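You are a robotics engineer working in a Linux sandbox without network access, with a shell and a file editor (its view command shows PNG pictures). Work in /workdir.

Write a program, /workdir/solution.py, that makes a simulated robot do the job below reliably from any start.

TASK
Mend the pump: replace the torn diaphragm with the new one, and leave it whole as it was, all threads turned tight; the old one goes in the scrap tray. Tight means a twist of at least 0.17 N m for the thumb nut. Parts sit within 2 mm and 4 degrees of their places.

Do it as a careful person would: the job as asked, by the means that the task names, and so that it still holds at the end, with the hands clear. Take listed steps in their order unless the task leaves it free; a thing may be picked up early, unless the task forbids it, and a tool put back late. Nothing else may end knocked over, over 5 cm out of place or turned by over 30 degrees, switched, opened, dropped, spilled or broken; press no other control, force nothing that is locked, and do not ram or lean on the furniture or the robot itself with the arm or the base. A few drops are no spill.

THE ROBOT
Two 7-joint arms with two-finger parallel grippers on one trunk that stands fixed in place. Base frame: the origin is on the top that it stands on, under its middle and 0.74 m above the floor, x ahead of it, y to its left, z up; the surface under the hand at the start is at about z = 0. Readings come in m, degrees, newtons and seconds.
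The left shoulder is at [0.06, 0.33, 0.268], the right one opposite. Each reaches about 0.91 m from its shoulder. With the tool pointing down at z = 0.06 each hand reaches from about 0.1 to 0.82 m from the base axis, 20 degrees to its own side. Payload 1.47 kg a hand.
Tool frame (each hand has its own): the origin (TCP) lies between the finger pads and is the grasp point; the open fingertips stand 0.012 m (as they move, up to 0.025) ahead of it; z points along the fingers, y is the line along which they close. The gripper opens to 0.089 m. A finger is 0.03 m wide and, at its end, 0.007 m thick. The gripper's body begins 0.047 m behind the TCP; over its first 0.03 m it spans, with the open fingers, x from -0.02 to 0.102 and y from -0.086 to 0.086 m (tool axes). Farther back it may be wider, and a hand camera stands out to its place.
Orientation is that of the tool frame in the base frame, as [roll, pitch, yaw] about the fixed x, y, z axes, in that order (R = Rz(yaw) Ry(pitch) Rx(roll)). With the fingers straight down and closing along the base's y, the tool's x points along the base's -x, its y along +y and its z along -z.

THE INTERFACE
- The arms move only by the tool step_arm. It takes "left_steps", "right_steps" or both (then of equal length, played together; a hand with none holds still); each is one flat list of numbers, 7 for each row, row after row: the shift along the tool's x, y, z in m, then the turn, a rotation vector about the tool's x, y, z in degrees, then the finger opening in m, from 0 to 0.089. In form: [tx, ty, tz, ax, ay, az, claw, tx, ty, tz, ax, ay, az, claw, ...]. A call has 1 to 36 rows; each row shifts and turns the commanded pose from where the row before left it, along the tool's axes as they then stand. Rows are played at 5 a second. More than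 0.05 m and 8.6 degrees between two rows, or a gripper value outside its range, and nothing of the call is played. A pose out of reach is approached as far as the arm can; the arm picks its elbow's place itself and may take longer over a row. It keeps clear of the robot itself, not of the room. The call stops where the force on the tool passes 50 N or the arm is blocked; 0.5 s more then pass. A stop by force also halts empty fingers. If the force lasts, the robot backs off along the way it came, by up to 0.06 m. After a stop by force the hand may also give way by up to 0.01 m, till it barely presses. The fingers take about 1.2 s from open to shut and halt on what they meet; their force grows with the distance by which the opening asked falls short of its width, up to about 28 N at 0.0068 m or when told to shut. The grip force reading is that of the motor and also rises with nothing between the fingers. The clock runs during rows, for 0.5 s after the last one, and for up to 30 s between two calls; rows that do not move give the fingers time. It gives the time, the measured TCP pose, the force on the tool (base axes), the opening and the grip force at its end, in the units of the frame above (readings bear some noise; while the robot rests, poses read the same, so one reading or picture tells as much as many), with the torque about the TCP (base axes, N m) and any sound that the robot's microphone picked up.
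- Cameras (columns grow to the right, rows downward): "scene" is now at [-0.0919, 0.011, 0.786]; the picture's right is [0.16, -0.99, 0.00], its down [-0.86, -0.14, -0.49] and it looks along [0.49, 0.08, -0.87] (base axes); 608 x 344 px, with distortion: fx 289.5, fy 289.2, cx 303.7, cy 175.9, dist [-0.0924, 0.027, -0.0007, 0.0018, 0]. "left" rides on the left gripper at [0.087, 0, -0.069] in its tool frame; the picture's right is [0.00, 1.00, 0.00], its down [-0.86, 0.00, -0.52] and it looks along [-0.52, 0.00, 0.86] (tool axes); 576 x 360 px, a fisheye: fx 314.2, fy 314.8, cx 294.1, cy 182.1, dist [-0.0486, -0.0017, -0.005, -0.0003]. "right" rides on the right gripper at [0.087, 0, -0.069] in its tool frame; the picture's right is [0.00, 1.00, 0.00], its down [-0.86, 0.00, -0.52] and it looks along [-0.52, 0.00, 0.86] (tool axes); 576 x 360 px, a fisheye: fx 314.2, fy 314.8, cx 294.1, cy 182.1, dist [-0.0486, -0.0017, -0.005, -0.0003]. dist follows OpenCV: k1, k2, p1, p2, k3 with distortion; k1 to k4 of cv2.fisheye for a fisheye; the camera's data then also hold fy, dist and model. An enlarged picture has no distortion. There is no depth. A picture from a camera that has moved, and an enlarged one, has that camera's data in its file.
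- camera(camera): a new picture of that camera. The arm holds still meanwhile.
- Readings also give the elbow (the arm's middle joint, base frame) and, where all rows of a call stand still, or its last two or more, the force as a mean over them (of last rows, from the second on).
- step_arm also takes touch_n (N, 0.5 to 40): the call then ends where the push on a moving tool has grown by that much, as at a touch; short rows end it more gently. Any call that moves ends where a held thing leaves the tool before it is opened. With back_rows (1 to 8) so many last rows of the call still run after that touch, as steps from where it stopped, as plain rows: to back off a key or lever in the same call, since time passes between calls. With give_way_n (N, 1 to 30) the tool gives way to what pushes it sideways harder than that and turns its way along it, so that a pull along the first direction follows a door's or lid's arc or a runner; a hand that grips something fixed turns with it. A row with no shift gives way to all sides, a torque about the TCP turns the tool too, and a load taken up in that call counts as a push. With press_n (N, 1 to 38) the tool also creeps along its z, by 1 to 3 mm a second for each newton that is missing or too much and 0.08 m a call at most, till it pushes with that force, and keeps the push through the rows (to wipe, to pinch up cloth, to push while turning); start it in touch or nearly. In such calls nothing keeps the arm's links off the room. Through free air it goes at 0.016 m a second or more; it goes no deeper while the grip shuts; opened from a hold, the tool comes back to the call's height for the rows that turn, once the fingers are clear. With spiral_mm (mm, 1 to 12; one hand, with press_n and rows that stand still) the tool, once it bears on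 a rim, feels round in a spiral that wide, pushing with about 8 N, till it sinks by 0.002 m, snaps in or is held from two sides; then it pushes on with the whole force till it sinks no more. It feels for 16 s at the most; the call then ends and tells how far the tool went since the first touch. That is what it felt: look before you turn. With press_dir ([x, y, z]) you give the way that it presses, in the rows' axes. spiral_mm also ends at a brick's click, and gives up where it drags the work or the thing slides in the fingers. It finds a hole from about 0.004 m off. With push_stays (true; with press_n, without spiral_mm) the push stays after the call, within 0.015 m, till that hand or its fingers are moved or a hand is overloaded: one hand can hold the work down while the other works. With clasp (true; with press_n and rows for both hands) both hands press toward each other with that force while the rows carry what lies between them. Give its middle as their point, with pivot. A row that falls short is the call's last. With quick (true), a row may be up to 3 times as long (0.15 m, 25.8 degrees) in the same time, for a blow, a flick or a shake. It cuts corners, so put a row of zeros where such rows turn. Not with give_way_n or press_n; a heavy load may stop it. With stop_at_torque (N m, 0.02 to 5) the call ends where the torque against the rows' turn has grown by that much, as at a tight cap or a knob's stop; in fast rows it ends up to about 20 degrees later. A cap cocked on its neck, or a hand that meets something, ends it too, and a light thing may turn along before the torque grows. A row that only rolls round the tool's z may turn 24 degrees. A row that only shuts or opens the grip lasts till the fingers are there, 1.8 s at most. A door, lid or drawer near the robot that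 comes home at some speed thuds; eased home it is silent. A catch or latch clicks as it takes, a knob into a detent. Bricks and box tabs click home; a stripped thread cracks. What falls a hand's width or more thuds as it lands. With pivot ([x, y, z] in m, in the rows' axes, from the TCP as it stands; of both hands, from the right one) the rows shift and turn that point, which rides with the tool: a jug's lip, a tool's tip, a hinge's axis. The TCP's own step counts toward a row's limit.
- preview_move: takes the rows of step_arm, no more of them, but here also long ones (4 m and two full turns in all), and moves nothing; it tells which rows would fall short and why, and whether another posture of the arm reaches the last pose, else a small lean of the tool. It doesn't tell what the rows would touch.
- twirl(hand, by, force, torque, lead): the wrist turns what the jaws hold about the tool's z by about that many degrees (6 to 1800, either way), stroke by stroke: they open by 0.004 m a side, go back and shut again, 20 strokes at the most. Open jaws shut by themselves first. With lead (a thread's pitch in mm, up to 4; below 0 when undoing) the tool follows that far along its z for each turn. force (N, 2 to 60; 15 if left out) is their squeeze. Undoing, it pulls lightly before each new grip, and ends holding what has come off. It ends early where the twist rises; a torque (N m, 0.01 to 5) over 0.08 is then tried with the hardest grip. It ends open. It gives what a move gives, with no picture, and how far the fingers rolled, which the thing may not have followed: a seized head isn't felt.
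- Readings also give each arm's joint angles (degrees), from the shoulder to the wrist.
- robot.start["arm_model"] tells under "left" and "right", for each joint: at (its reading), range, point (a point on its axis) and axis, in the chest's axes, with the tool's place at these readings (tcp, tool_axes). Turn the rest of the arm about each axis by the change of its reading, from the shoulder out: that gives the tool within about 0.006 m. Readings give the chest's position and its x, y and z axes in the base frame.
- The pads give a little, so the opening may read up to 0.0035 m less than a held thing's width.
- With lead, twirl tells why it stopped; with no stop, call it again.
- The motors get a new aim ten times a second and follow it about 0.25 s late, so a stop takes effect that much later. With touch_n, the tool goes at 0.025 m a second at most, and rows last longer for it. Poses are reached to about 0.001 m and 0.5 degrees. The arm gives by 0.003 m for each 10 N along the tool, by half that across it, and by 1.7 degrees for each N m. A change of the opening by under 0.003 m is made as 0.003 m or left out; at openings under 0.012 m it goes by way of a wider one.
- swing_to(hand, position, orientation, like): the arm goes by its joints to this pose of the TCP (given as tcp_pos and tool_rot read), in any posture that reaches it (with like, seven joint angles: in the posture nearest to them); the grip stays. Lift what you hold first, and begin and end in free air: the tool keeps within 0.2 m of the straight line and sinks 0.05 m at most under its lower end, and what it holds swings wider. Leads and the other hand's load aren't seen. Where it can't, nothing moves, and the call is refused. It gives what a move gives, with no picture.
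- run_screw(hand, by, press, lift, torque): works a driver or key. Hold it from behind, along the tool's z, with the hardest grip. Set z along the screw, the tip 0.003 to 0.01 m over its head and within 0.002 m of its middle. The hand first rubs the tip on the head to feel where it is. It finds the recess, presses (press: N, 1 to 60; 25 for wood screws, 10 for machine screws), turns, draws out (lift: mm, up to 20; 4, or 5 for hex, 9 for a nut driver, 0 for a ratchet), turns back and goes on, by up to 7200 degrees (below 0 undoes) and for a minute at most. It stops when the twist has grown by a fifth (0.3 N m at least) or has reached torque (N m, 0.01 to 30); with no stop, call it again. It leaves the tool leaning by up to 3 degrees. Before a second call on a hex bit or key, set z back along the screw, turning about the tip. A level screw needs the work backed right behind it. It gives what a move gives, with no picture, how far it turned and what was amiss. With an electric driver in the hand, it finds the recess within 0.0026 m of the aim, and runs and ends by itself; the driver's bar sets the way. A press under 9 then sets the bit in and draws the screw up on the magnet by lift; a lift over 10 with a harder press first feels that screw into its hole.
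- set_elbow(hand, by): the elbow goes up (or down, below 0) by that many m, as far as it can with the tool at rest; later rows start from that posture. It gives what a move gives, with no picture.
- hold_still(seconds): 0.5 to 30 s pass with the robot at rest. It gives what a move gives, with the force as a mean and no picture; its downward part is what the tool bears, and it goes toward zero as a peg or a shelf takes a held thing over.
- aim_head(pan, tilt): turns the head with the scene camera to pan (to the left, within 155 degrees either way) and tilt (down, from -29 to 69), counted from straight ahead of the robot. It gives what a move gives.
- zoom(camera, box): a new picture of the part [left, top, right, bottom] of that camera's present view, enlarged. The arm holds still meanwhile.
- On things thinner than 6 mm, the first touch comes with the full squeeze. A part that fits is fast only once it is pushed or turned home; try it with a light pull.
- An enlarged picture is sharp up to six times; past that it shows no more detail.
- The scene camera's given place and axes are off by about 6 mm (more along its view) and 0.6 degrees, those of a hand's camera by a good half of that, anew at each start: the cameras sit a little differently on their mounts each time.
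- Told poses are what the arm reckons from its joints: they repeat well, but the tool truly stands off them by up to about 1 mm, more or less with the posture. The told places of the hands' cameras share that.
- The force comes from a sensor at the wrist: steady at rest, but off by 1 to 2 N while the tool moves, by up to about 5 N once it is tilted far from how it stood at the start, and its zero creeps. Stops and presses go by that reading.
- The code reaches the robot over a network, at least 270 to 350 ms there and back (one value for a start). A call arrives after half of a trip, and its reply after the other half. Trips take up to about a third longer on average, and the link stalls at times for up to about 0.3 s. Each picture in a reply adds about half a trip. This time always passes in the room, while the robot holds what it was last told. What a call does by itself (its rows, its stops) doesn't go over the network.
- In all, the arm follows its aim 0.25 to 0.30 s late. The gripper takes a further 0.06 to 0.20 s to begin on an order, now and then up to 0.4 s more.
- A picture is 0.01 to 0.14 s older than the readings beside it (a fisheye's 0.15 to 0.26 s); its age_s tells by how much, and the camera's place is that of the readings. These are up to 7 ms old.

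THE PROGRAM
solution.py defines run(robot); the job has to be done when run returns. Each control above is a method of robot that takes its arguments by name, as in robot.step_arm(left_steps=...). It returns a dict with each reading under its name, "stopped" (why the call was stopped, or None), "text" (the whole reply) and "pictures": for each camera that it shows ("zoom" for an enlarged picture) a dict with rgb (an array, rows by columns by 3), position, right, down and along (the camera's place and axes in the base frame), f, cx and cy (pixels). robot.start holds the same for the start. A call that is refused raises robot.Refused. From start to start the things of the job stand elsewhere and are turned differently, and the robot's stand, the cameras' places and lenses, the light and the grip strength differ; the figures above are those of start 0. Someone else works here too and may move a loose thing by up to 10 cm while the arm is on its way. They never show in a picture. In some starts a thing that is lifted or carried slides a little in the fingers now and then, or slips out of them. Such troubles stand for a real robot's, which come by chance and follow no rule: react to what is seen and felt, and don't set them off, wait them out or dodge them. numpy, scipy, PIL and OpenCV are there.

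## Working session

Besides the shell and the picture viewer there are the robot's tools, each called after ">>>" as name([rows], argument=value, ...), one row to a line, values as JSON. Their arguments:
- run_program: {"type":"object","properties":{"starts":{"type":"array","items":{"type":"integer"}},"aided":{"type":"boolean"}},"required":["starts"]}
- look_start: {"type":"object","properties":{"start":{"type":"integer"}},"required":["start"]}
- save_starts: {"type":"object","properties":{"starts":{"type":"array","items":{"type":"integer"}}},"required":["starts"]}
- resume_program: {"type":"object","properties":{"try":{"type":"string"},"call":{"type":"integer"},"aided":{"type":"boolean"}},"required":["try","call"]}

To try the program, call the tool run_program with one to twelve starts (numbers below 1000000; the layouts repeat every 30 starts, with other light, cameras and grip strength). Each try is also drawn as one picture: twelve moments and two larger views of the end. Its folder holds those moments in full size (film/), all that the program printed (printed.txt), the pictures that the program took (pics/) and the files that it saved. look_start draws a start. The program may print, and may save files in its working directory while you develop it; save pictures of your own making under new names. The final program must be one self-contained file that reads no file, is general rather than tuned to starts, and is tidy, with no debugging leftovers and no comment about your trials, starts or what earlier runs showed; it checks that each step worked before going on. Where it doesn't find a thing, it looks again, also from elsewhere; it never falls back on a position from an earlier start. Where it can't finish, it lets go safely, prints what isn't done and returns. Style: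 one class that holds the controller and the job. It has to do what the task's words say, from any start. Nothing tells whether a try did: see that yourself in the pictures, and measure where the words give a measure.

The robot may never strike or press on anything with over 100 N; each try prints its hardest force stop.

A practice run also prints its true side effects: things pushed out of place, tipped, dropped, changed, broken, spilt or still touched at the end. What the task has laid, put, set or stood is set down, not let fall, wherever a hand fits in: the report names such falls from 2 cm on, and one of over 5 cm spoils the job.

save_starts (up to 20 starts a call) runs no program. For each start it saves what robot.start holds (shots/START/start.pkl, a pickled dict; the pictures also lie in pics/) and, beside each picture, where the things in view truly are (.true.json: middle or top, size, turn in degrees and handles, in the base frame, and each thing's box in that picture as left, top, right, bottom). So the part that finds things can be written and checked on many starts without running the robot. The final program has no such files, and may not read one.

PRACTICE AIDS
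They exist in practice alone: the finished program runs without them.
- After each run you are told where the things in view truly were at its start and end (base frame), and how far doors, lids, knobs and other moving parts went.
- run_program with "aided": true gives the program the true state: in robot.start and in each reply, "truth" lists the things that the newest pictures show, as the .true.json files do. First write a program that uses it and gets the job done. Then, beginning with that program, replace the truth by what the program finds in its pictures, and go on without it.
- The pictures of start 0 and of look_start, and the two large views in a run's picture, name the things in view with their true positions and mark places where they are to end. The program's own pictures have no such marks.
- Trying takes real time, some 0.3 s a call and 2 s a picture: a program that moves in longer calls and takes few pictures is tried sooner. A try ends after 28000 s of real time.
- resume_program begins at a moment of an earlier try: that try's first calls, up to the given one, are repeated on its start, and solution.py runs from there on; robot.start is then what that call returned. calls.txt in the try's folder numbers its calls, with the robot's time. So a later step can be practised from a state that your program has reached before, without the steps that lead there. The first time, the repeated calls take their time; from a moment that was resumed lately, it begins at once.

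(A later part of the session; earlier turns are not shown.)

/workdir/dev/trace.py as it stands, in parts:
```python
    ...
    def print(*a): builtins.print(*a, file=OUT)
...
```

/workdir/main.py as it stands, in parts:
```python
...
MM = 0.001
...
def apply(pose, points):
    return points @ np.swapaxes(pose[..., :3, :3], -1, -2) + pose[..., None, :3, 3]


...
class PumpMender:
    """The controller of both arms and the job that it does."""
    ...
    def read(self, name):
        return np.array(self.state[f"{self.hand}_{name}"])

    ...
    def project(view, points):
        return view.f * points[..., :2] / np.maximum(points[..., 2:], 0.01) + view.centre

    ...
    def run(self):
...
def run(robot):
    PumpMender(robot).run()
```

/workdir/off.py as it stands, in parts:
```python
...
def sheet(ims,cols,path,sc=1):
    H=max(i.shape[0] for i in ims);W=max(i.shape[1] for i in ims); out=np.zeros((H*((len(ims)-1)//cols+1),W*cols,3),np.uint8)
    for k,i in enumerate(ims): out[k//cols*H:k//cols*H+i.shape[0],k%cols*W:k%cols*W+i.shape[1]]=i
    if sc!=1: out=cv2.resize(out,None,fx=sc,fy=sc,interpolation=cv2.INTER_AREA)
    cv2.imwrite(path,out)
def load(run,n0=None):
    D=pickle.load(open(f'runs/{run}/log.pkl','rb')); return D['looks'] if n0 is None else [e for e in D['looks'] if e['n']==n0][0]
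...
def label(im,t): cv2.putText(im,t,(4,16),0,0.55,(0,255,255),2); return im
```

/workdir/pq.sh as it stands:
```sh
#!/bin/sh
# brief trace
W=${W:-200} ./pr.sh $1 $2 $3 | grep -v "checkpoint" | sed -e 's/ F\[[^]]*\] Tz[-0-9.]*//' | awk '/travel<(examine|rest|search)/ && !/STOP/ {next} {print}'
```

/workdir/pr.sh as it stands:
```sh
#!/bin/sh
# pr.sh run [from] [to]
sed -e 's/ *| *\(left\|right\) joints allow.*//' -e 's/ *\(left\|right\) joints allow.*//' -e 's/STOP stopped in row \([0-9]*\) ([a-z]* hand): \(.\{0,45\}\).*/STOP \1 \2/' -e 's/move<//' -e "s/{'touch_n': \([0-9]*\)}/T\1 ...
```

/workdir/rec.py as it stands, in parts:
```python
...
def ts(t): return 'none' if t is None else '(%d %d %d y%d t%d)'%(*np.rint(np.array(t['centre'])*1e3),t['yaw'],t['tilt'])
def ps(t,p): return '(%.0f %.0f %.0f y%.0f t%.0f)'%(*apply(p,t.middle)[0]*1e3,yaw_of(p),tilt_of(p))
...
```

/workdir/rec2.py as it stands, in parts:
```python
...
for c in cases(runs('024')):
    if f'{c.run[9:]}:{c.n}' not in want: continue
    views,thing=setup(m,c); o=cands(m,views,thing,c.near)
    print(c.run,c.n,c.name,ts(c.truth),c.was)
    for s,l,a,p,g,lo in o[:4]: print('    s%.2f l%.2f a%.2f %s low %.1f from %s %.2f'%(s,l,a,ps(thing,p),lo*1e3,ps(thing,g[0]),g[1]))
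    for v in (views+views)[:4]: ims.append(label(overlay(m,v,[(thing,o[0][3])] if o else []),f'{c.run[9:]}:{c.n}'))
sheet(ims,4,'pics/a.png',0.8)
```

View /workdir/pics/a.png

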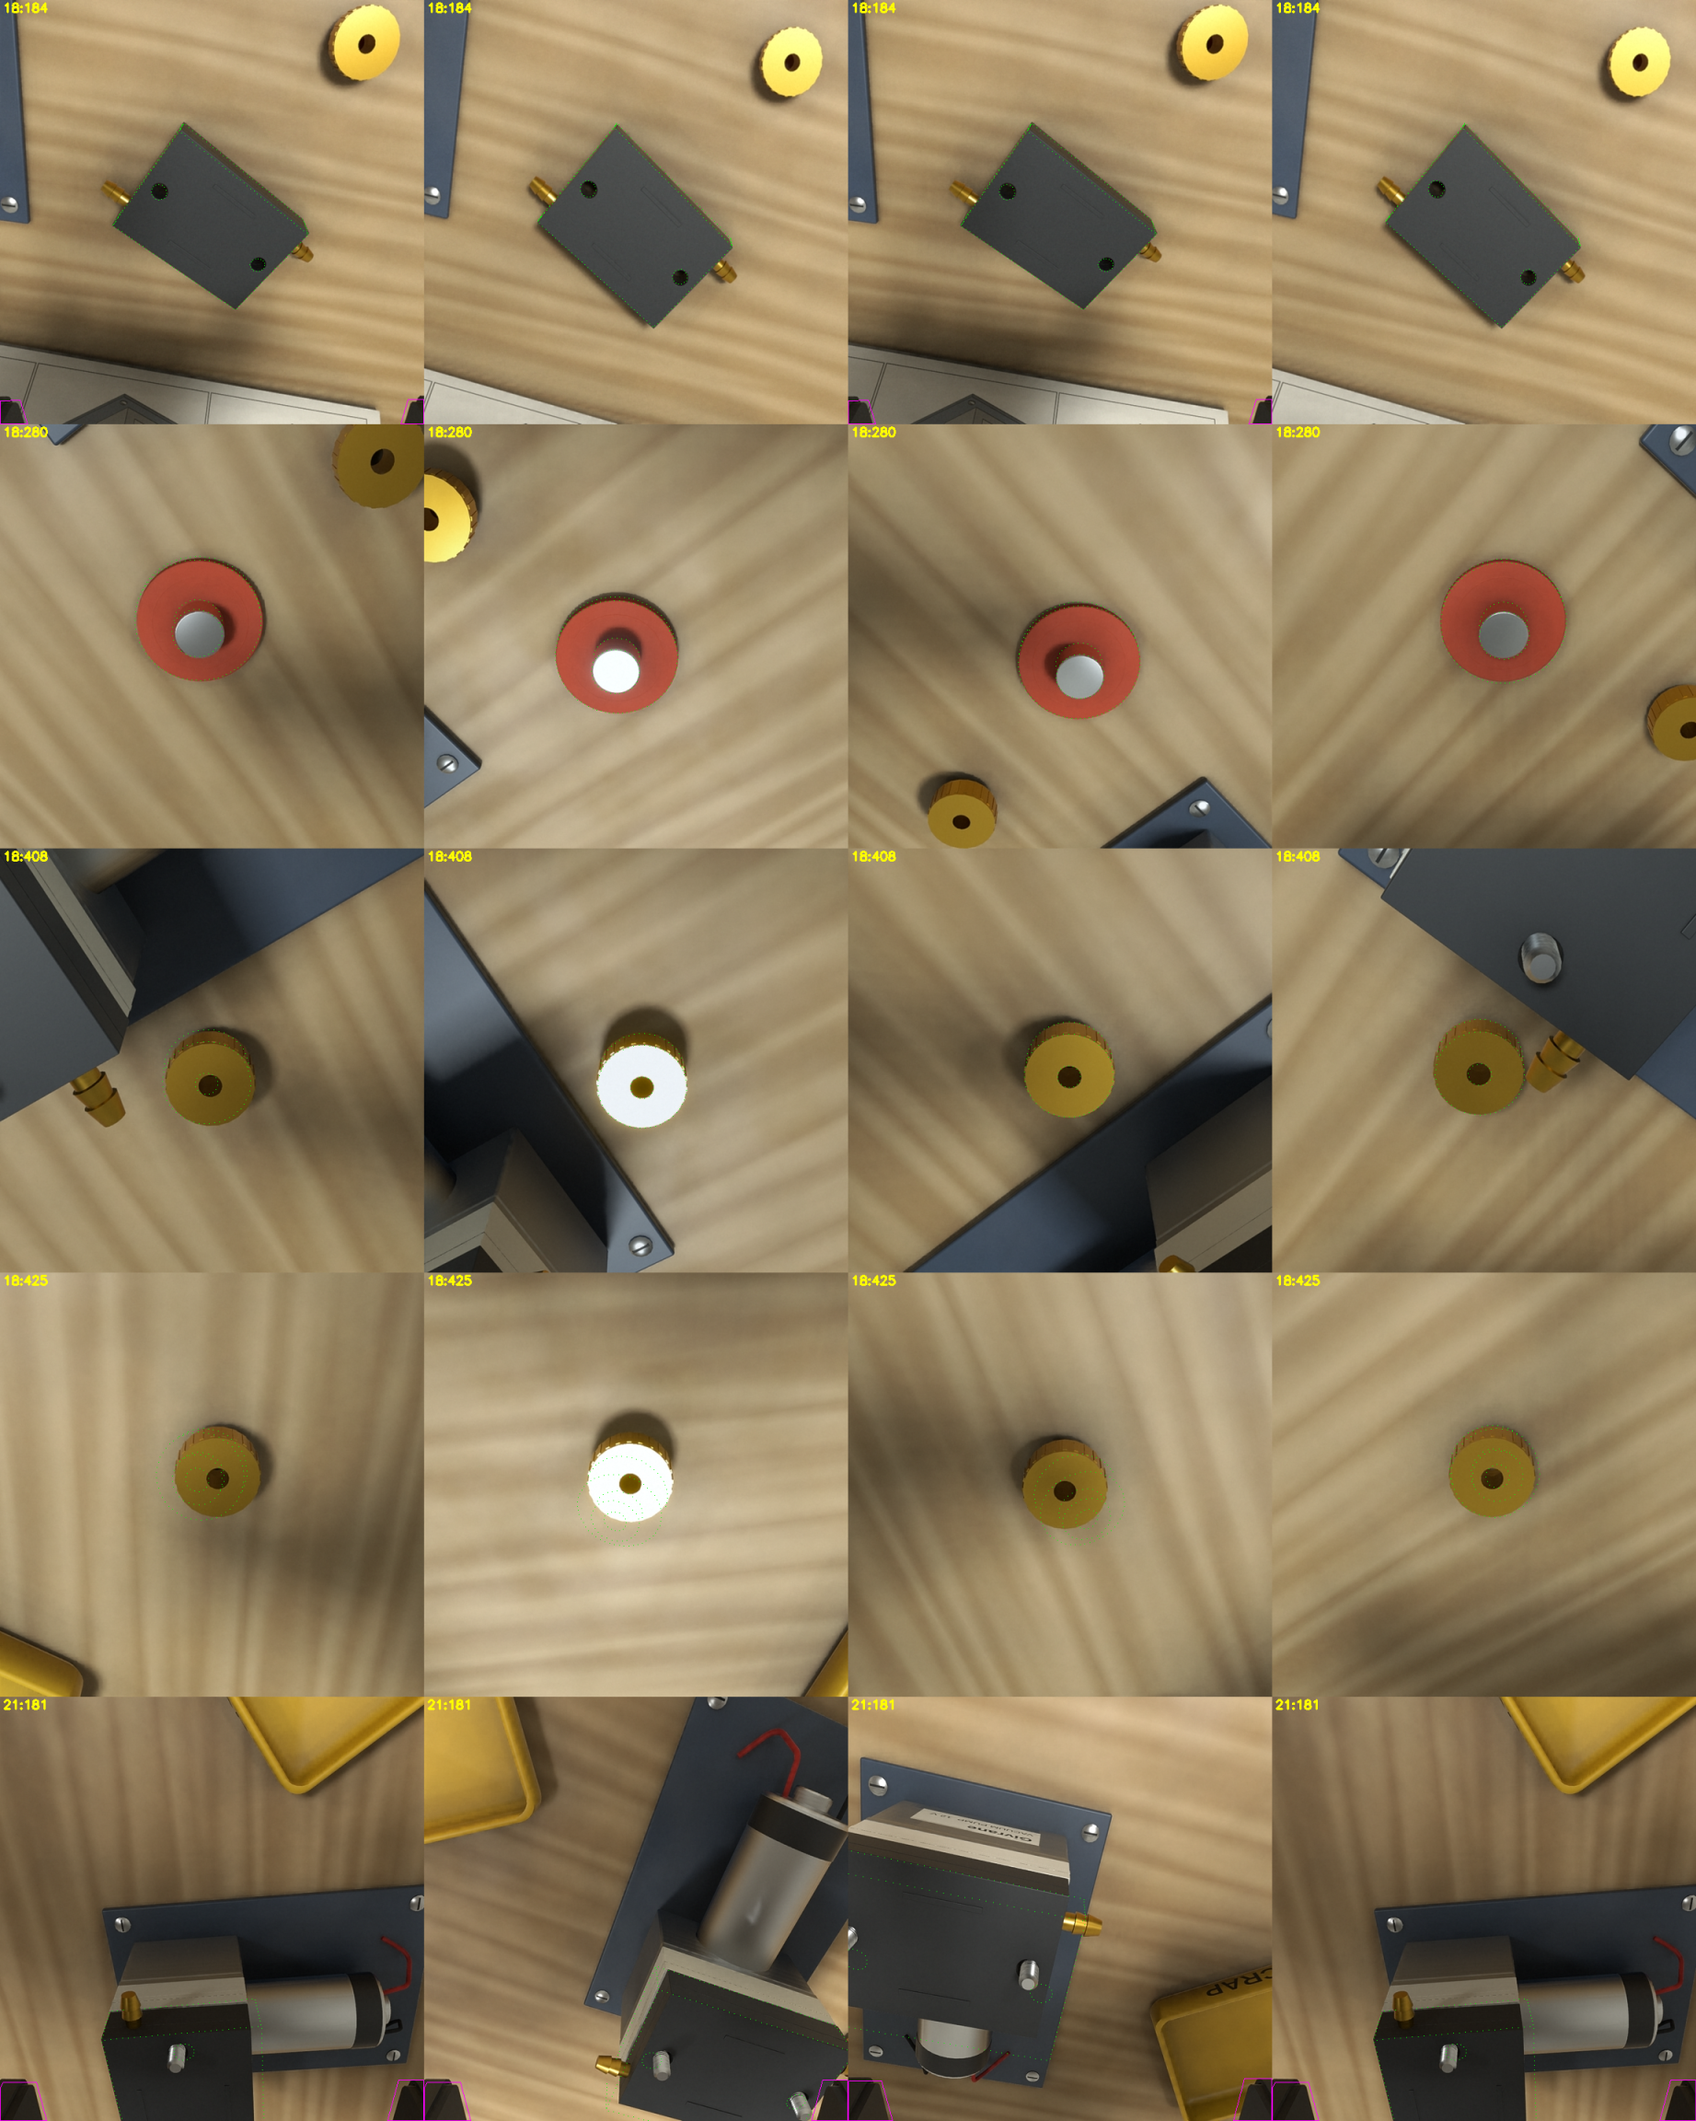

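```bash
cd /workdir && python - <<'EOF'
s=open('rec2.py').read()
s=s.replace("    if f'{c.run[9:]}:{c.n}' not in want: continue","    if want and f'{c.run[9:]}:{c.n}' not in want: continue")
s=s.replace("""    print(c.run,c.n,c.name,ts(c.truth),c.was)
    for s,l,a,p,g,lo in o[:4]: print('    s%.2f l%.2f a%.2f %s low %.1f from %s %.2f'%(s,l,a,ps(thing,p),lo*1e3,ps(thing,g[0]),g[1]))
""","""    print(c.run[9:],c.n,c.name[:12],len(views),c.es[0]['hand'][0],ts(c.truth),c.was,' | '.join('s%.2f l%.2f a%.2f %s low %.1f'%(s,l,a,ps(thing,p),lo*1e3) for s,l,a,p,g,lo in o[:2]))
    if not want: continue
""")
s=s.replace("sheet(ims,4,'pics/a.png',0.8)","if ims: sheet(ims,4,'pics/a.png',0.6)")
open('rec2.py','w').write(s)
EOF
time python rec2.py
```

```text
16 177 torn diaphra 4 l none False 
16 192 torn diaphra 2 l none False s0.48 l0.63 a0.15 (356 80 49 y0 t4) low 40.3 | s0.48 l0.51 a0.18 (355 84 57 y-100 t140) low 45.8
16 204 torn diaphra 4 l none False 
16 216 torn diaphra 4 l none False s0.39 l0.58 a0.14 (356 79 51 y1 t5) low 41.9 | s0.36 l0.52 a0.13 (328 96 57 y-140 t139) low 45.2
16 238 torn diaphra 3 l none True s1.55 l0.61 a0.56 (301 438 21 y-180 t66) low -1.5 | s0.89 l0.57 a0.35 (280 435 9 y140 t162) low -0.5
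17 177 valve plate 4 r (247 -130 60 y-90 t0) True s1.65 l0.79 a0.59 (247 -130 60 y-1 t0) low 49.7 | s1.65 l0.79 a0.59 (247 -130 60 y-1 t0) low 49.7
17 217 torn diaphra 4 l none False s0.25 l0.36 a0.14 (232 -168 54 y180 t176) low 46.4 | s0.24 l0.39 a0.13 (230 -167 56 y100 t140) low 44.5
17 245 torn diaphra 4 r none False s0.19 l0.42 a0.12 (208 -135 24 y-159 t88) low 2.6 | s0.18 l0.34 a0.13 (206 -134 56 y40 t115) low 38.4
18 145 pump head 2 l (352 79 9 y-15 t180) True s1.67 l0.92 a0.50 (352 79 8 y-104 t180) low -1.2 | s1.56 l0.83 a0.58 (352 79 8 y76 t0) low -1.3
18 184 pump head 2 r (356 114 9 y-120 t0) False s1.43 l0.96 a0.43 (358 114 7 y-29 t3) low -3.6 | s1.40 l0.96 a0.41 (358 114 8 y150 t3) low -3.2
18 196 pump head 2 r (356 114 9 y-120 t0) True s1.35 l0.96 a0.40 (357 115 10 y-30 t1) low 0.3 | s1.33 l0.96 a0.40 (357 115 10 y150 t1) low 0.1
18 280 new diaphrag 4 l (212 -153 7 y26 t0) False s1.73 l0.92 a0.48 (212 -153 4 y0 t1) low -3.2 | s0.78 l0.77 a0.20 (214 -152 10 y-99 t8) low 0.5
18 301 new diaphrag 4 l (212 -153 7 y26 t0) True s2.10 l0.91 a0.61 (213 -153 6 y-4 t0) low -1.3 | s1.80 l0.91 a0.50 (213 -153 6 y19 t2) low -1.7
18 408 first thumb  4 l (270 -108 8 y-35 t0) False s1.19 l0.63 a0.49 (270 -108 5 y-140 t1) low -2.9 | s1.17 l0.63 a0.48 (269 -108 5 y0 t1) low -3.0
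18 425 first thumb  4 l (273 162 8 y-52 t0) False s0.29 l0.48 a0.13 (268 165 20 y-179 t165) low 9.2 | s0.27 l0.34 a0.17 (274 169 23 y-81 t11) low 14.5
18 437 first thumb  4 l none False s0.77 l0.69 a0.24 (132 63 18 y161 t67) low 5.4 | s0.61 l0.65 a0.19 (155 105 14 y140 t71) low 1.3
18 448 first thumb  2 l none True s0.97 l0.59 a0.37 (136 16 14 y-120 t68) low 1.9 | s0.87 l0.56 a0.34 (141 10 21 y-120 t113) low 7.0
19 134 second thumb 2 l (279 137 8 y107 t180) True s1.85 l0.90 a0.53 (279 138 8 y180 t180) low 0.5 | s1.47 l0.89 a0.50 (279 137 3 y0 t0) low -4.5
19 176 second thumb 4 r (248 128 8 y69 t0) True s1.62 l0.76 a0.65 (248 128 8 y-140 t0) low 0.5 | s1.62 l0.75 a0.65 (248 128 8 y-0 t1) low 0.5
19 215 pump head 2 r none False s0.68 l0.48 a0.29 (290 -30 41 y-179 t84) low 1.4 | s0.36 l0.44 a0.16 (285 14 89 y119 t43) low 56.5
19 238 pump head 2 r (269 52 97 y-84 t90) True s1.57 l0.67 a0.57 (269 52 97 y-47 t90) low 69.9 | s0.56 l0.48 a0.24 (288 53 73 y5 t16) low 55.9
20 95 first thumb  4 l none False s0.47 l0.47 a0.20 (274 -183 23 y42 t72) low 10.0 | s0.45 l0.51 a0.17 (267 -172 22 y41 t73) low 9.7
20 106 first thumb  2 r (299 -328 8 y-81 t180) True s1.08 l0.44 a0.53 (300 -328 3 y-0 t0) low -4.5 | s0.62 l0.39 a0.32 (300 -327 9 y60 t27) low -0.9
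20 138 first thumb  4 r none True s1.70 l0.68 a0.56 (155 -63 8 y-120 t179) low -0.1 | s1.68 l0.65 a0.56 (155 -63 8 y180 t179) low -0.0
20 180 first thumb  4 l (298 29 8 y-112 t0) True s1.48 l0.65 a0.63 (298 29 8 y160 t0) low 0.7 | s1.47 l0.65 a0.62 (298 29 8 y0 t0) low 0.7
20 283 valve plate 4 l (325 -162 12 y-86 t4) True s1.99 l0.97 a0.70 (325 -161 13 y4 t4) low 0.1 | s1.93 l0.95 a0.74 (325 -161 13 y-176 t176) low 0.2
21 139 second thumb 4 l (253 27 96 y118 t0) True s1.70 l0.90 a0.62 (253 27 96 y-0 t0) low 88.4 | s1.68 l0.89 a0.60 (253 27 96 y102 t0) low 88.4
21 181 pump head 3 l (248 19 79 y-90 t0) False s0.62 l0.52 a0.27 (251 25 87 y180 t2) low 76.7 | s0.46 l0.51 a0.16 (253 26 90 y-171 t18) low 71.3
21 198 pump head 4 r (248 19 79 y-90 t0) True s1.44 l0.64 a0.62 (248 19 79 y-0 t1) low 69.9 | s1.44 l0.64 a0.62 (248 19 79 y-0 t1) low 69.9
21 250 torn diaphra 4 r (251 122 7 y-140 t0) True s1.88 l0.84 a0.56 (251 122 7 y6 t1) low 0.0 | s1.86 l0.81 a0.56 (251 122 7 y2 t1) low -0.0
21 308 new diaphrag 4 l (192 -151 7 y6 t0) True s1.60 l0.91 a0.43 (192 -152 8 y0 t0) low 0.4 | s1.58 l0.91 a0.43 (192 -152 8 y1 t0) low 0.4
21 356 valve plate 2 l (361 -127 10 y-5 t0) True s1.59 l0.96 a0.51 (361 -127 10 y85 t1) low -1.0 | s1.58 l0.97 a0.51 (361 -127 10 y-95 t1) low -0.9
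21 399 first valve 4 l (247 10 74 y-136 t44) False s0.51 l0.46 a0.22 (244 13 77 y120 t29) low 66.5 | s0.51 l0.32 a0.29 (248 9 78 y38 t90) low 71.2
21 414 first valve 2 l (247 10 74 y-136 t44) False s0.36 l0.36 a0.00 (240 17 78 y0 t0) low 70.0 | s0.31 l0.31 a0.00 (241 16 81 y140 t44) low 70.0
22 140 second thumb 4 r (298 78 8 y31 t0) True s1.53 l0.65 a0.65 (298 78 8 y-0 t1) low 0.0 | s1.52 l0.65 a0.65 (298 78 8 y3 t1) low 0.0
22 184 pump head 4 r (206 75 9 y-77 t180) True s1.58 l0.78 a0.55 (206 75 9 y-167 t180) low -0.2 | s1.46 l0.69 a0.65 (206 75 9 y13 t0) low -0.3
22 225 pump head 2 l (394 114 9 y-90 t0) True s1.79 l0.97 a0.60 (395 113 9 y-1 t1) low -1.0 | s1.52 l0.78 a0.49 (395 113 9 y179 t179) low -1.1
22 330 valve plate 3 l (237 -167 10 y-119 t0) True s1.97 l0.97 a0.62 (238 -167 11 y151 t0) low 0.5 | s1.88 l0.91 a0.65 (238 -167 11 y-29 t180) low 0.6
22 373 first valve 4 l (304 -115 7 y-164 t90) True s1.35 l0.72 a0.46 (304 -115 7 y58 t88) low -0.3 | s1.15 l0.74 a0.40 (304 -115 7 y-43 t85) low -0.5
22 402 first valve 4 l none True s1.54 l0.89 a0.57 (309 -130 7 y-180 t179) low -0.8 | s1.51 l0.87 a0.56 (309 -130 7 y81 t178) low -0.9
23 136 second thumb 3 l (300 -42 96 y-129 t180) False s0.28 l0.28 a0.00 (304 -51 96 y180 t180) low 88.0 | s0.19 l0.19 a0.00 (287 -45 100 y-100 t90) low 88.0
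23 153 second thumb 4 l (300 -42 96 y-129 t180) True s2.03 l0.90 a0.60 (300 -42 96 y-180 t180) low 88.3 | s1.13 l0.83 a0.36 (299 -42 92 y-2 t1) low 84.5
23 195 second thumb 4 r (287 78 8 y113 t0) True s1.33 l0.66 a0.55 (286 78 7 y1 t1) low -0.2 | s1.32 l0.66 a0.54 (286 78 7 y82 t1) low -0.2
23 258 torn diaphra 2 r (392 -98 9 y107 t7) True s1.86 l0.81 a0.56 (393 -97 9 y-0 t7) low -1.0 | s1.53 l0.79 a0.55 (393 -96 -1 y-179 t173) low -9.1
23 282 torn diaphra 2 r (178 29 7 y107 t0) True s1.70 l0.83 a0.50 (178 30 7 y-5 t0) low -0.4 | s1.40 l0.79 a0.49 (178 30 -3 y178 t179) low -10.3
real	4m8.047s
user	4m9.045s
sys	0m5.721s
```

```bash
cd /workdir && W=210 ./pq.sh 024_start23 325 420 | cut -c1-230
```

```text
325  670.4 r lower_onto<put_in_pump<bring (297.4 -29.9 77.6 y90.0 t0.3) g16.1/28 w32 T4 STOP 8 the force on the tool changed by as much as w
      lower_onto -0.2 mm [0.0s]
326  671.8 r jaws<let_go<put_in_pump (297.4 -29.9 77.6 y90.0 t0.3) g31.7/0 w32   
327  673.5 r lift<seen_at<put_in_pump (297.2 -29.3 150.3 y90.0 t0.4) g31.7/0 w20   
329 look seen_at<put_in_pump<bring new_diaph(297 -30 53 y52 t0)
      home_in new diaphragm (297.8 -29.9 46.0 y-0.0 t0.0) -> (297.6 -29.9 46.0 y-0.0 t0.0) a=0.56 [0.0s]
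=== step 7
      grips valve plate 9 above* (393.8 -173.9 25.4 y180.0 t180.0) c=0.09 above* (393.8 -173.9 25.4 y180.0 t180.0) c=0.09 [0.4s]
331  679.5 r travel<hover<take_from_bench (393.7 -174.1 150.0 y-179.9 t0.2) g73.9/0 w115   
332  681.2 r travel<hover<take_from_bench (393.0 -174.0 57.5 y179.9 t0.3) g73.9/0 w109   
334 look take_from_bench<take<bring valve_pla(394 -174 10 y0 t0) pump_valv(382 -174 22 y0 t0) pump_valv(405 -174 22 y0 t0)
      home_in valve plate (393.8 -173.9 0.0 y90.0 t0.0) -> (393.7 -173.5 0.0 y90.0 t0.0) a=0.69 [0.1s]
      find valve plate True (393.7 -173.5 0.0 y90.0 t0.0) [0.1s]
335  684.3 r reach_down<take_from_bench<take (394.4 -173.0 57.5 y179.9 t0.3) g73.9/0 w110   
336  687.0 r reach_down<take_from_bench<take (393.9 -174.3 25.0 y180.0 t0.3) g73.9/0 w107 T5  
337  689.2 r jaws<grasp<take_from_bench (394.0 -174.3 25.2 y180.0 t0.3) g53.9/28 w107   
339 look take_from_bench<take<bring valve_pla(394 -175 10 y0 t0) pump_valv(382 -175 22 y0 t0) pump_valv(405 -175 22 y0 t0)
      home_in valve plate (393.7 -173.5 0.0 y90.0 t0.0) -> (394.0 -174.3 0.0 y90.2 t0.0) a=0.63 [0.0s]
      hold in_hand (0.1 0.1 25.2 y89.8 t179.8) c=0.63 [0.0s]
340  693.0 r travel<carry_over<line_up (393.7 -174.1 150.1 y180.0 t0.3) g53.9/28 w114   
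341  696.3 r travel<carry_over<line_up (298.5 -30.2 150.3 y90.0 t0.4) g53.9/28 w20   
342  697.3 r travel<carry_over<line_up (297.6 -30.1 137.9 y89.5 t0.3) g53.9/28 w21   
344 look check_hold<line_up<put_in_pump new_diaph(297 -30 53 y52 t0) valve_pla(298 -31 122 y-91 t0) pump_valv(298 -19 134 y-91 t0) pump_valv(298 -42 134 y-91 t0)
      check_hold True in_hand (0.1 0.1 25.2 y89.8 t179.8) a=0.63 [0.0s]
345  700.3 r line_up<put_in_pump<bring (297.6 -30.1 137.4 y89.6 t0.3) g53.9/28 w21   
346  701.8 r lower_onto<put_in_pump<bring (298.1 -30.3 125.4 y90.0 t0.3) g53.9/28 w22 T4  
347  704.1 r lower_onto<put_in_pump<bring (298.0 -30.0 117.0 y90.1 t0.3) g53.9/28 w24 T4  
348  706.8 r lower_onto<put_in_pump<bring (297.4 -29.7 81.4 y89.6 t0.3) g53.9/27 w31 T4  
349  709.5 r lower_onto<put_in_pump<bring (297.9 -29.5 75.7 y89.6 t0.3) g53.9/27 w35 T4 STOP 9 the force on the tool changed by as much as w
      lower_onto 0.5 mm [0.0s]
350  710.9 r jaws<let_go<put_in_pump (297.8 -29.4 75.6 y89.6 t0.3) g73.7/0 w35   
351  712.6 r lift<seen_at<put_in_pump (297.8 -29.6 150.2 y89.6 t0.3) g73.7/0 w19   
353 look seen_at<put_in_pump<bring new_diaph(297 -30 53 y52 t0) valve_pla(298 -30 60 y-90 t0) pump_valv(298 -18 72 y-90 t0) pump_valv(298 -41 72 y-90 t0)
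      home_in valve plate (297.8 -29.9 50.0 y-0.0 t0.0) -> (297.7 -29.2 50.0 y-0.2 t0.0) a=0.71 [0.1s]
=== step 8
355 look check_valve new_diaph(297 -30 53 y52 t0) valve_pla(298 -30 60 y-90 t0) pump_valv(298 -18 72 y-90 t0) pump_valv(298 -41 72 y-90 t0)
      home_in first valve (297.8 -40.1 64.0 y0.0 t0.0) -> (297.9 -40.6 64.0 y0.0 t0.0) a=0.59 [0.0s]
      find first valve True (297.9 -40.6 64.0 y0.0 t0.0) [0.0s]
=== step 9
357 look check_valve new_diaph(297 -30 53 y52 t0) valve_pla(298 -30 60 y-90 t0) pump_valv(298 -18 72 y-90 t0) pump_valv(298 -41 72 y-90 t0)
      home_in second valve (297.8 -17.2 64.0 y0.0 t0.0) -> (297.7 -17.4 64.0 y0.0 t0.0) a=0.61 [0.0s]
      find second valve True (297.7 -17.4 64.0 y0.0 t0.0) [0.0s]
=== step 10
      grips pump head 16 above* (297.8 -197.9 25.4 y90.0 t180.0) c=0.00 above* (297.8 -197.9 25.4 y90.0 t180.0) c=0.00 [0.4s]
359  721.4 r travel<hover<take_from_bench (297.6 -197.5 150.8 y90.2 t0.1) g73.7/0 w26   
360  723.0 r travel<hover<take_from_bench (298.0 -198.3 57.5 y90.1 t0.4) g73.7/0 w23   
362 look take_from_bench<take<bring pump_head(298 -197 9 y-90 t0)
      home_in pump head (297.8 -192.2 0.0 y0.0 t0.0) -> (298.6 -196.6 0.0 y0.2 t0.0) a=0.71 [0.1s]
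      find pump head True (298.6 -196.6 0.0 y0.2 t0.0) [0.1s]
363  726.0 r reach_down<take_from_bench<take (299.1 -196.3 57.6 y90.1 t0.2) g73.7/0 w23   
364  728.7 r reach_down<take_from_bench<take (298.7 -196.7 25.8 y90.1 t0.2) g73.7/0 w21 T5  
365  730.9 r jaws<grasp<take_from_bench (298.8 -196.7 25.8 y90.1 t0.2) g53.9/28 w21   
367 look take_from_bench<take<bring pump_head(298 -197 9 y-90 t0)
      home_in pump head (298.6 -196.6 0.0 y0.2 t0.0) -> (298.7 -196.8 0.0 y0.3 t0.0) a=0.72 [0.0s]
      hold in_hand (-0.1 0.0 25.8 y89.9 t179.8) c=0.72 [0.0s]
368  734.7 r travel<carry_over<line_up (297.9 -196.9 149.8 y90.2 t0.0) g53.9/28 w26   
369  737.6 r travel<carry_over<line_up (298.2 -30.4 149.1 y89.7 t0.1) g53.9/28 w19   
370  739.4 r travel<carry_over<line_up (298.6 -28.9 138.2 y89.7 t0.1) g53.9/27 w20   
372 look check_hold<line_up<put_in_pump new_diaph(297 -30 53 y52 t0) valve_pla(298 -30 60 y-90 t0) pump_head(298 -29 121 y-90 t0) pump_valv(298 -18 72 y-90 t0)
      check_hold True in_hand (-0.1 0.0 25.8 y89.9 t179.8) a=0.72 [0.0s]
373  742.4 r line_up<put_in_pump<bring (297.2 -30.0 138.2 y90.1 t0.4) g53.9/28 w20   
374  743.9 r lower_onto<put_in_pump<bring (297.9 -30.6 126.8 y90.1 t0.6) g53.9/27 w21 T4  
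375  746.4 r lower_onto<put_in_pump<bring (297.7 -29.3 117.8 y89.8 t0.3) g53.9/27 w22 T4  
376  748.5 r lower_onto<put_in_pump<bring (298.3 -29.4 105.2 y89.8 t0.4) g53.9/28 w24 T4 STOP 5 the force on the tool changed by as much as w
      lower_onto 9.4 mm [0.0s]
377  753.2 r wiggle<work_home<put_in_pump (298.2 -30.0 101.1 y89.7 t0.1) g53.9/28 w25 {'press_n': 5}  
378  757.9 r wiggle<work_home<put_in_pump (298.0 -29.3 100.8 y89.7 t0.2) g53.9/28 w25 {'press_n': 5}  
379  762.6 r wiggle<work_home<put_in_pump (298.2 -29.1 100.8 y89.7 t0.1) g53.9/28 w25 {'press_n': 5}  
380  764.9 r lift<lay_aside<put_in_pump (297.6 -29.6 148.3 y89.8 t0.0) g53.9/28 w20   
      free_place (297.8 -197.9 0.0 y0.1 t0.0) [0.8s]
382  768.1 r travel<carry_over<put_on_bench (297.6 -198.7 150.4 y90.2 t0.3) g53.9/28 w27   
383  769.6 r travel<carry_over<put_on_bench (298.2 -197.6 65.8 y89.7 t0.1) g53.9/28 w24   
384  772.3 r lower_onto<set_down<put_on_bench (297.2 -198.5 31.7 y90.3 t0.1) g53.9/28 w23 T4  
385  775.0 r lower_onto<set_down<put_on_bench (297.9 -197.7 25.6 y90.0 t0.1) g53.9/28 w22 T4 STOP 9 the force on the tool changed by as much as w
      lower_onto -0.2 mm [0.0s]
386  776.4 r jaws<let_go<set_down (297.9 -197.7 25.6 y90.0 t0.1) g73.7/0 w22   
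      grips pump head 16 above* (297.8 -197.9 25.4 y90.1 t180.0) c=0.00 above* (297.8 -197.9 25.4 y90.1 t180.0) c=0.00 [0.4s]
388  779.1 r travel<hover<take_from_bench (297.5 -198.8 150.6 y90.0 t0.4) g73.7/0 w27   
389  780.8 r travel<hover<take_from_bench (297.7 -197.5 57.2 y90.0 t0.4) g73.7/0 w24   
391 look take_from_bench<take<bring pump_head(298 -198 9 y-90 t0)
      home_in pump head (297.8 -197.9 0.0 y0.0 t0.0) -> (297.9 -197.6 0.0 y0.2 t0.0) a=0.72 [0.1s]
      find pump head True (297.9 -197.6 0.0 y0.2 t0.0) [0.1s]
392  783.8 r reach_down<take_from_bench<take (298.7 -197.6 57.3 y90.0 t0.2) g73.7/0 w24   
393  786.3 r reach_down<take_from_bench<take (297.5 -197.6 25.4 y90.4 t0.2) g73.7/0 w23 T5  
394  788.5 r jaws<grasp<take_from_bench (297.4 -197.4 25.5 y90.4 t0.3) g53.9/27 w23   
396 look take_from_bench<take<bring pump_head(297 -198 9 y-90 t0)
      home_in pump head (297.9 -197.6 0.0 y0.2 t0.0) -> (297.5 -197.7 0.0 y0.6 t0.0) a=0.67 [0.0s]
      hold in_hand (-0.5 0.0 25.5 y89.8 t179.7) c=0.67 [0.0s]
397  792.4 r travel<carry_over<line_up (297.0 -196.9 150.4 y90.4 t0.2) g53.9/28 w27   
398  795.2 r travel<carry_over<line_up (297.8 -30.8 149.2 y89.9 t0.6) g53.9/28 w20   
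399  796.3 r travel<carry_over<line_up (298.4 -29.7 137.8 y89.9 t0.1) g53.9/28 w21   
401 look check_hold<line_up<put_in_pump new_diaph(297 -30 53 y52 t0) valve_pla(298 -31 60 y-90 t0) pump_head(298 -30 121 y-90 t0) pump_valv(298 -19 73 y-72 t53)
      check_hold True in_hand (-0.5 0.0 25.5 y89.8 t179.7) a=0.67 [0.0s]
402  799.3 r line_up<put_in_pump<bring (297.8 -29.4 137.3 y89.5 t0.5) g53.9/27 w21   
403  800.8 r lower_onto<put_in_pump<bring (297.7 -29.6 126.4 y89.9 t0.4) g53.9/28 w22 T4  
404  803.2 r lower_onto<put_in_pump<bring (297.9 -29.8 118.0 y89.9 t0.6) g53.9/28 w23 T4  
405  805.2 r lower_onto<put_in_pump<bring (297.5 -30.0 101.4 y89.9 t0.3) g53.9/27 w26 T4  
406  806.9 r lower_onto<put_in_pump<bring (298.1 -29.2 100.4 y89.9 t0.4) g53.9/28 w26 T4 STOP 4 the force on the tool changed by as much as w
      lower_onto 4.9 mm [0.0s]
407  811.6 r wiggle<work_home<put_in_pump (298.2 -28.9 100.5 y89.9 t0.2) g53.9/28 w27 {'press_n': 5}  
408  816.3 r wiggle<work_home<put_in_pump (298.4 -28.9 100.6 y89.8 t0.3) g53.9/28 w27 {'press_n': 5}  
409  821.0 r wiggle<work_home<put_in_pump (298.3 -29.0 100.6 y89.8 t0.3) g53.9/28 w27 {'press_n': 5}  
410  823.3 r lift<lay_aside<put_in_pump (297.4 -29.8 148.4 y89.8 t0.0) g53.9/27 w22   
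      free_place (297.8 -197.9 0.0 y0.2 t0.0) [0.8s]
412  827.4 r travel<carry_over<put_on_bench (298.0 -196.3 149.3 y89.8 t0.3) g53.9/28 w27   
413  828.8 r travel<carry_over<put_on_bench (298.0 -198.3 66.1 y89.8 t0.4) g53.9/28 w25   
414  831.5 r lower_onto<set_down<put_on_bench (297.7 -197.3 30.9 y90.3 t0.3) g53.9/28 w24 T4  
415  834.1 r lower_onto<set_down<put_on_bench (297.7 -196.9 25.3 y90.3 t0.3) g53.9/28 w24 T4 STOP 8 the force on the tool changed by as much as w
      lower_onto -0.2 mm [0.0s]
416  835.5 r jaws<let_go<set_down (297.6 -197.0 25.2 y90.3 t0.3) g73.7/0 w24   
      grips pump head 16 above* (297.8 -197.9 25.4 y90.2 t180.0) c=0.00 above* (297.8 -197.9 25.4 y90.2 t180.0) c=0.00 [0.4s]
418  838.2 r travel<hover<take_from_bench (298.1 -196.9 150.1 y90.3 t0.4) g73.7/0 w28   
419  839.8 r travel<hover<take_from_bench (297.3 -198.9 57.4 y89.9 t0.4) g73.7/0 w25   
```

```bash
cd /workdir && cat > crop.py <<'EOF'
from off import *
import sys
ims=[]
for a in sys.argv[2:]:
    run,ns=a.split(':')
    for n in ns.split(','):
        n,*c=n.split('@'); e=load(run,int(n)); im=cv2.imdecode(e['png'],1)[...,::-1]; z=float(sys.argv[1]); H,W=im.shape[:2]
        v=Record(**e['view']); x,y=PumpMender.project(v,apply(inv(v.pose),np.array([np.array(c[0].split('/'),float)*MM if c else e['args'][0]])))[0]
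        r=int(W/2/z); x=int(np.clip(x,r,W-r)); y=int(np.clip(y,r,H-r))
        ims.append(label(cv2.resize(im[y-r:y+r,x-r:x+r],(400,400),interpolation=cv2.INTER_CUBIC),f'{run[9:]}:{n}'))
sheet(ims,min(4,len(ims)),'pics/a.png')
EOF
grep -n "look" runs/024_start22/trace.txt | sed -n '/ 36[0-9] \|:3[6-9][0-9] \|:40[0-9] /p' | cut -c1-60; grep -n "look" runs/024_start21/trace.txt | tail -14 | cut -c1-60
```

```text
414:360 look search<check_valve new_diaph(298 -30 53 y-1 t0)
417:364 look examine<search<check_valve pump_valv(304 -115 7
419:367 look examine<search<check_valve pump_valv(304 -115 7
421:370 look examine<search<check_valve pump_valv(304 -115 7
423:373 look examine<search<check_valve pump_valv(304 -115 7
442:389 look search<take<bring 
445:393 look examine<search<take 
447:396 look examine<search<take 
449:399 look examine<search<take 
451:402 look examine<search<take 
426:380 look seen_at<put_in_pump<bring new_diaph(248 20 53 y
430:382 look check_valve new_diaph(248 20 53 y5 t0) valve_pl
436:386 look search<check_valve new_diaph(248 20 53 y5 t0) v
439:390 look examine<search<check_valve new_diaph(248 20 53 
441:393 look examine<search<check_valve new_diaph(248 20 53 
443:396 look examine<search<check_valve new_diaph(248 20 53 
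445:399 look examine<search<check_valve new_diaph(248 20 53 
449:403 look search<check_valve new_diaph(248 20 53 y5 t0) v
452:407 look search<check_valve new_diaph(248 20 53 y5 t0) v
455:411 look examine<search<check_valve new_diaph(248 20 53 
457:414 look examine<search<check_valve new_diaph(248 20 53 
461:418 look search<check_valve new_diaph(248 20 53 y5 t0) v
464:422 look search<check_valve new_diaph(248 20 53 y5 t0) v
467:426 look search<check_valve new_diaph(248 20 53 y5 t0) v
```

```bash
cd /workdir && python crop.py 3.2 024_start22:364,367,370,373,393,396,399,402 024_start21:390@247/10/74,393@247/10/74,396@247/10/74,399@247/10/74 024_start22:184@206/75/18 024_start23:355,401@298/-19/73 024_start20:283@325/-162/20
```

```text
(no output)
```

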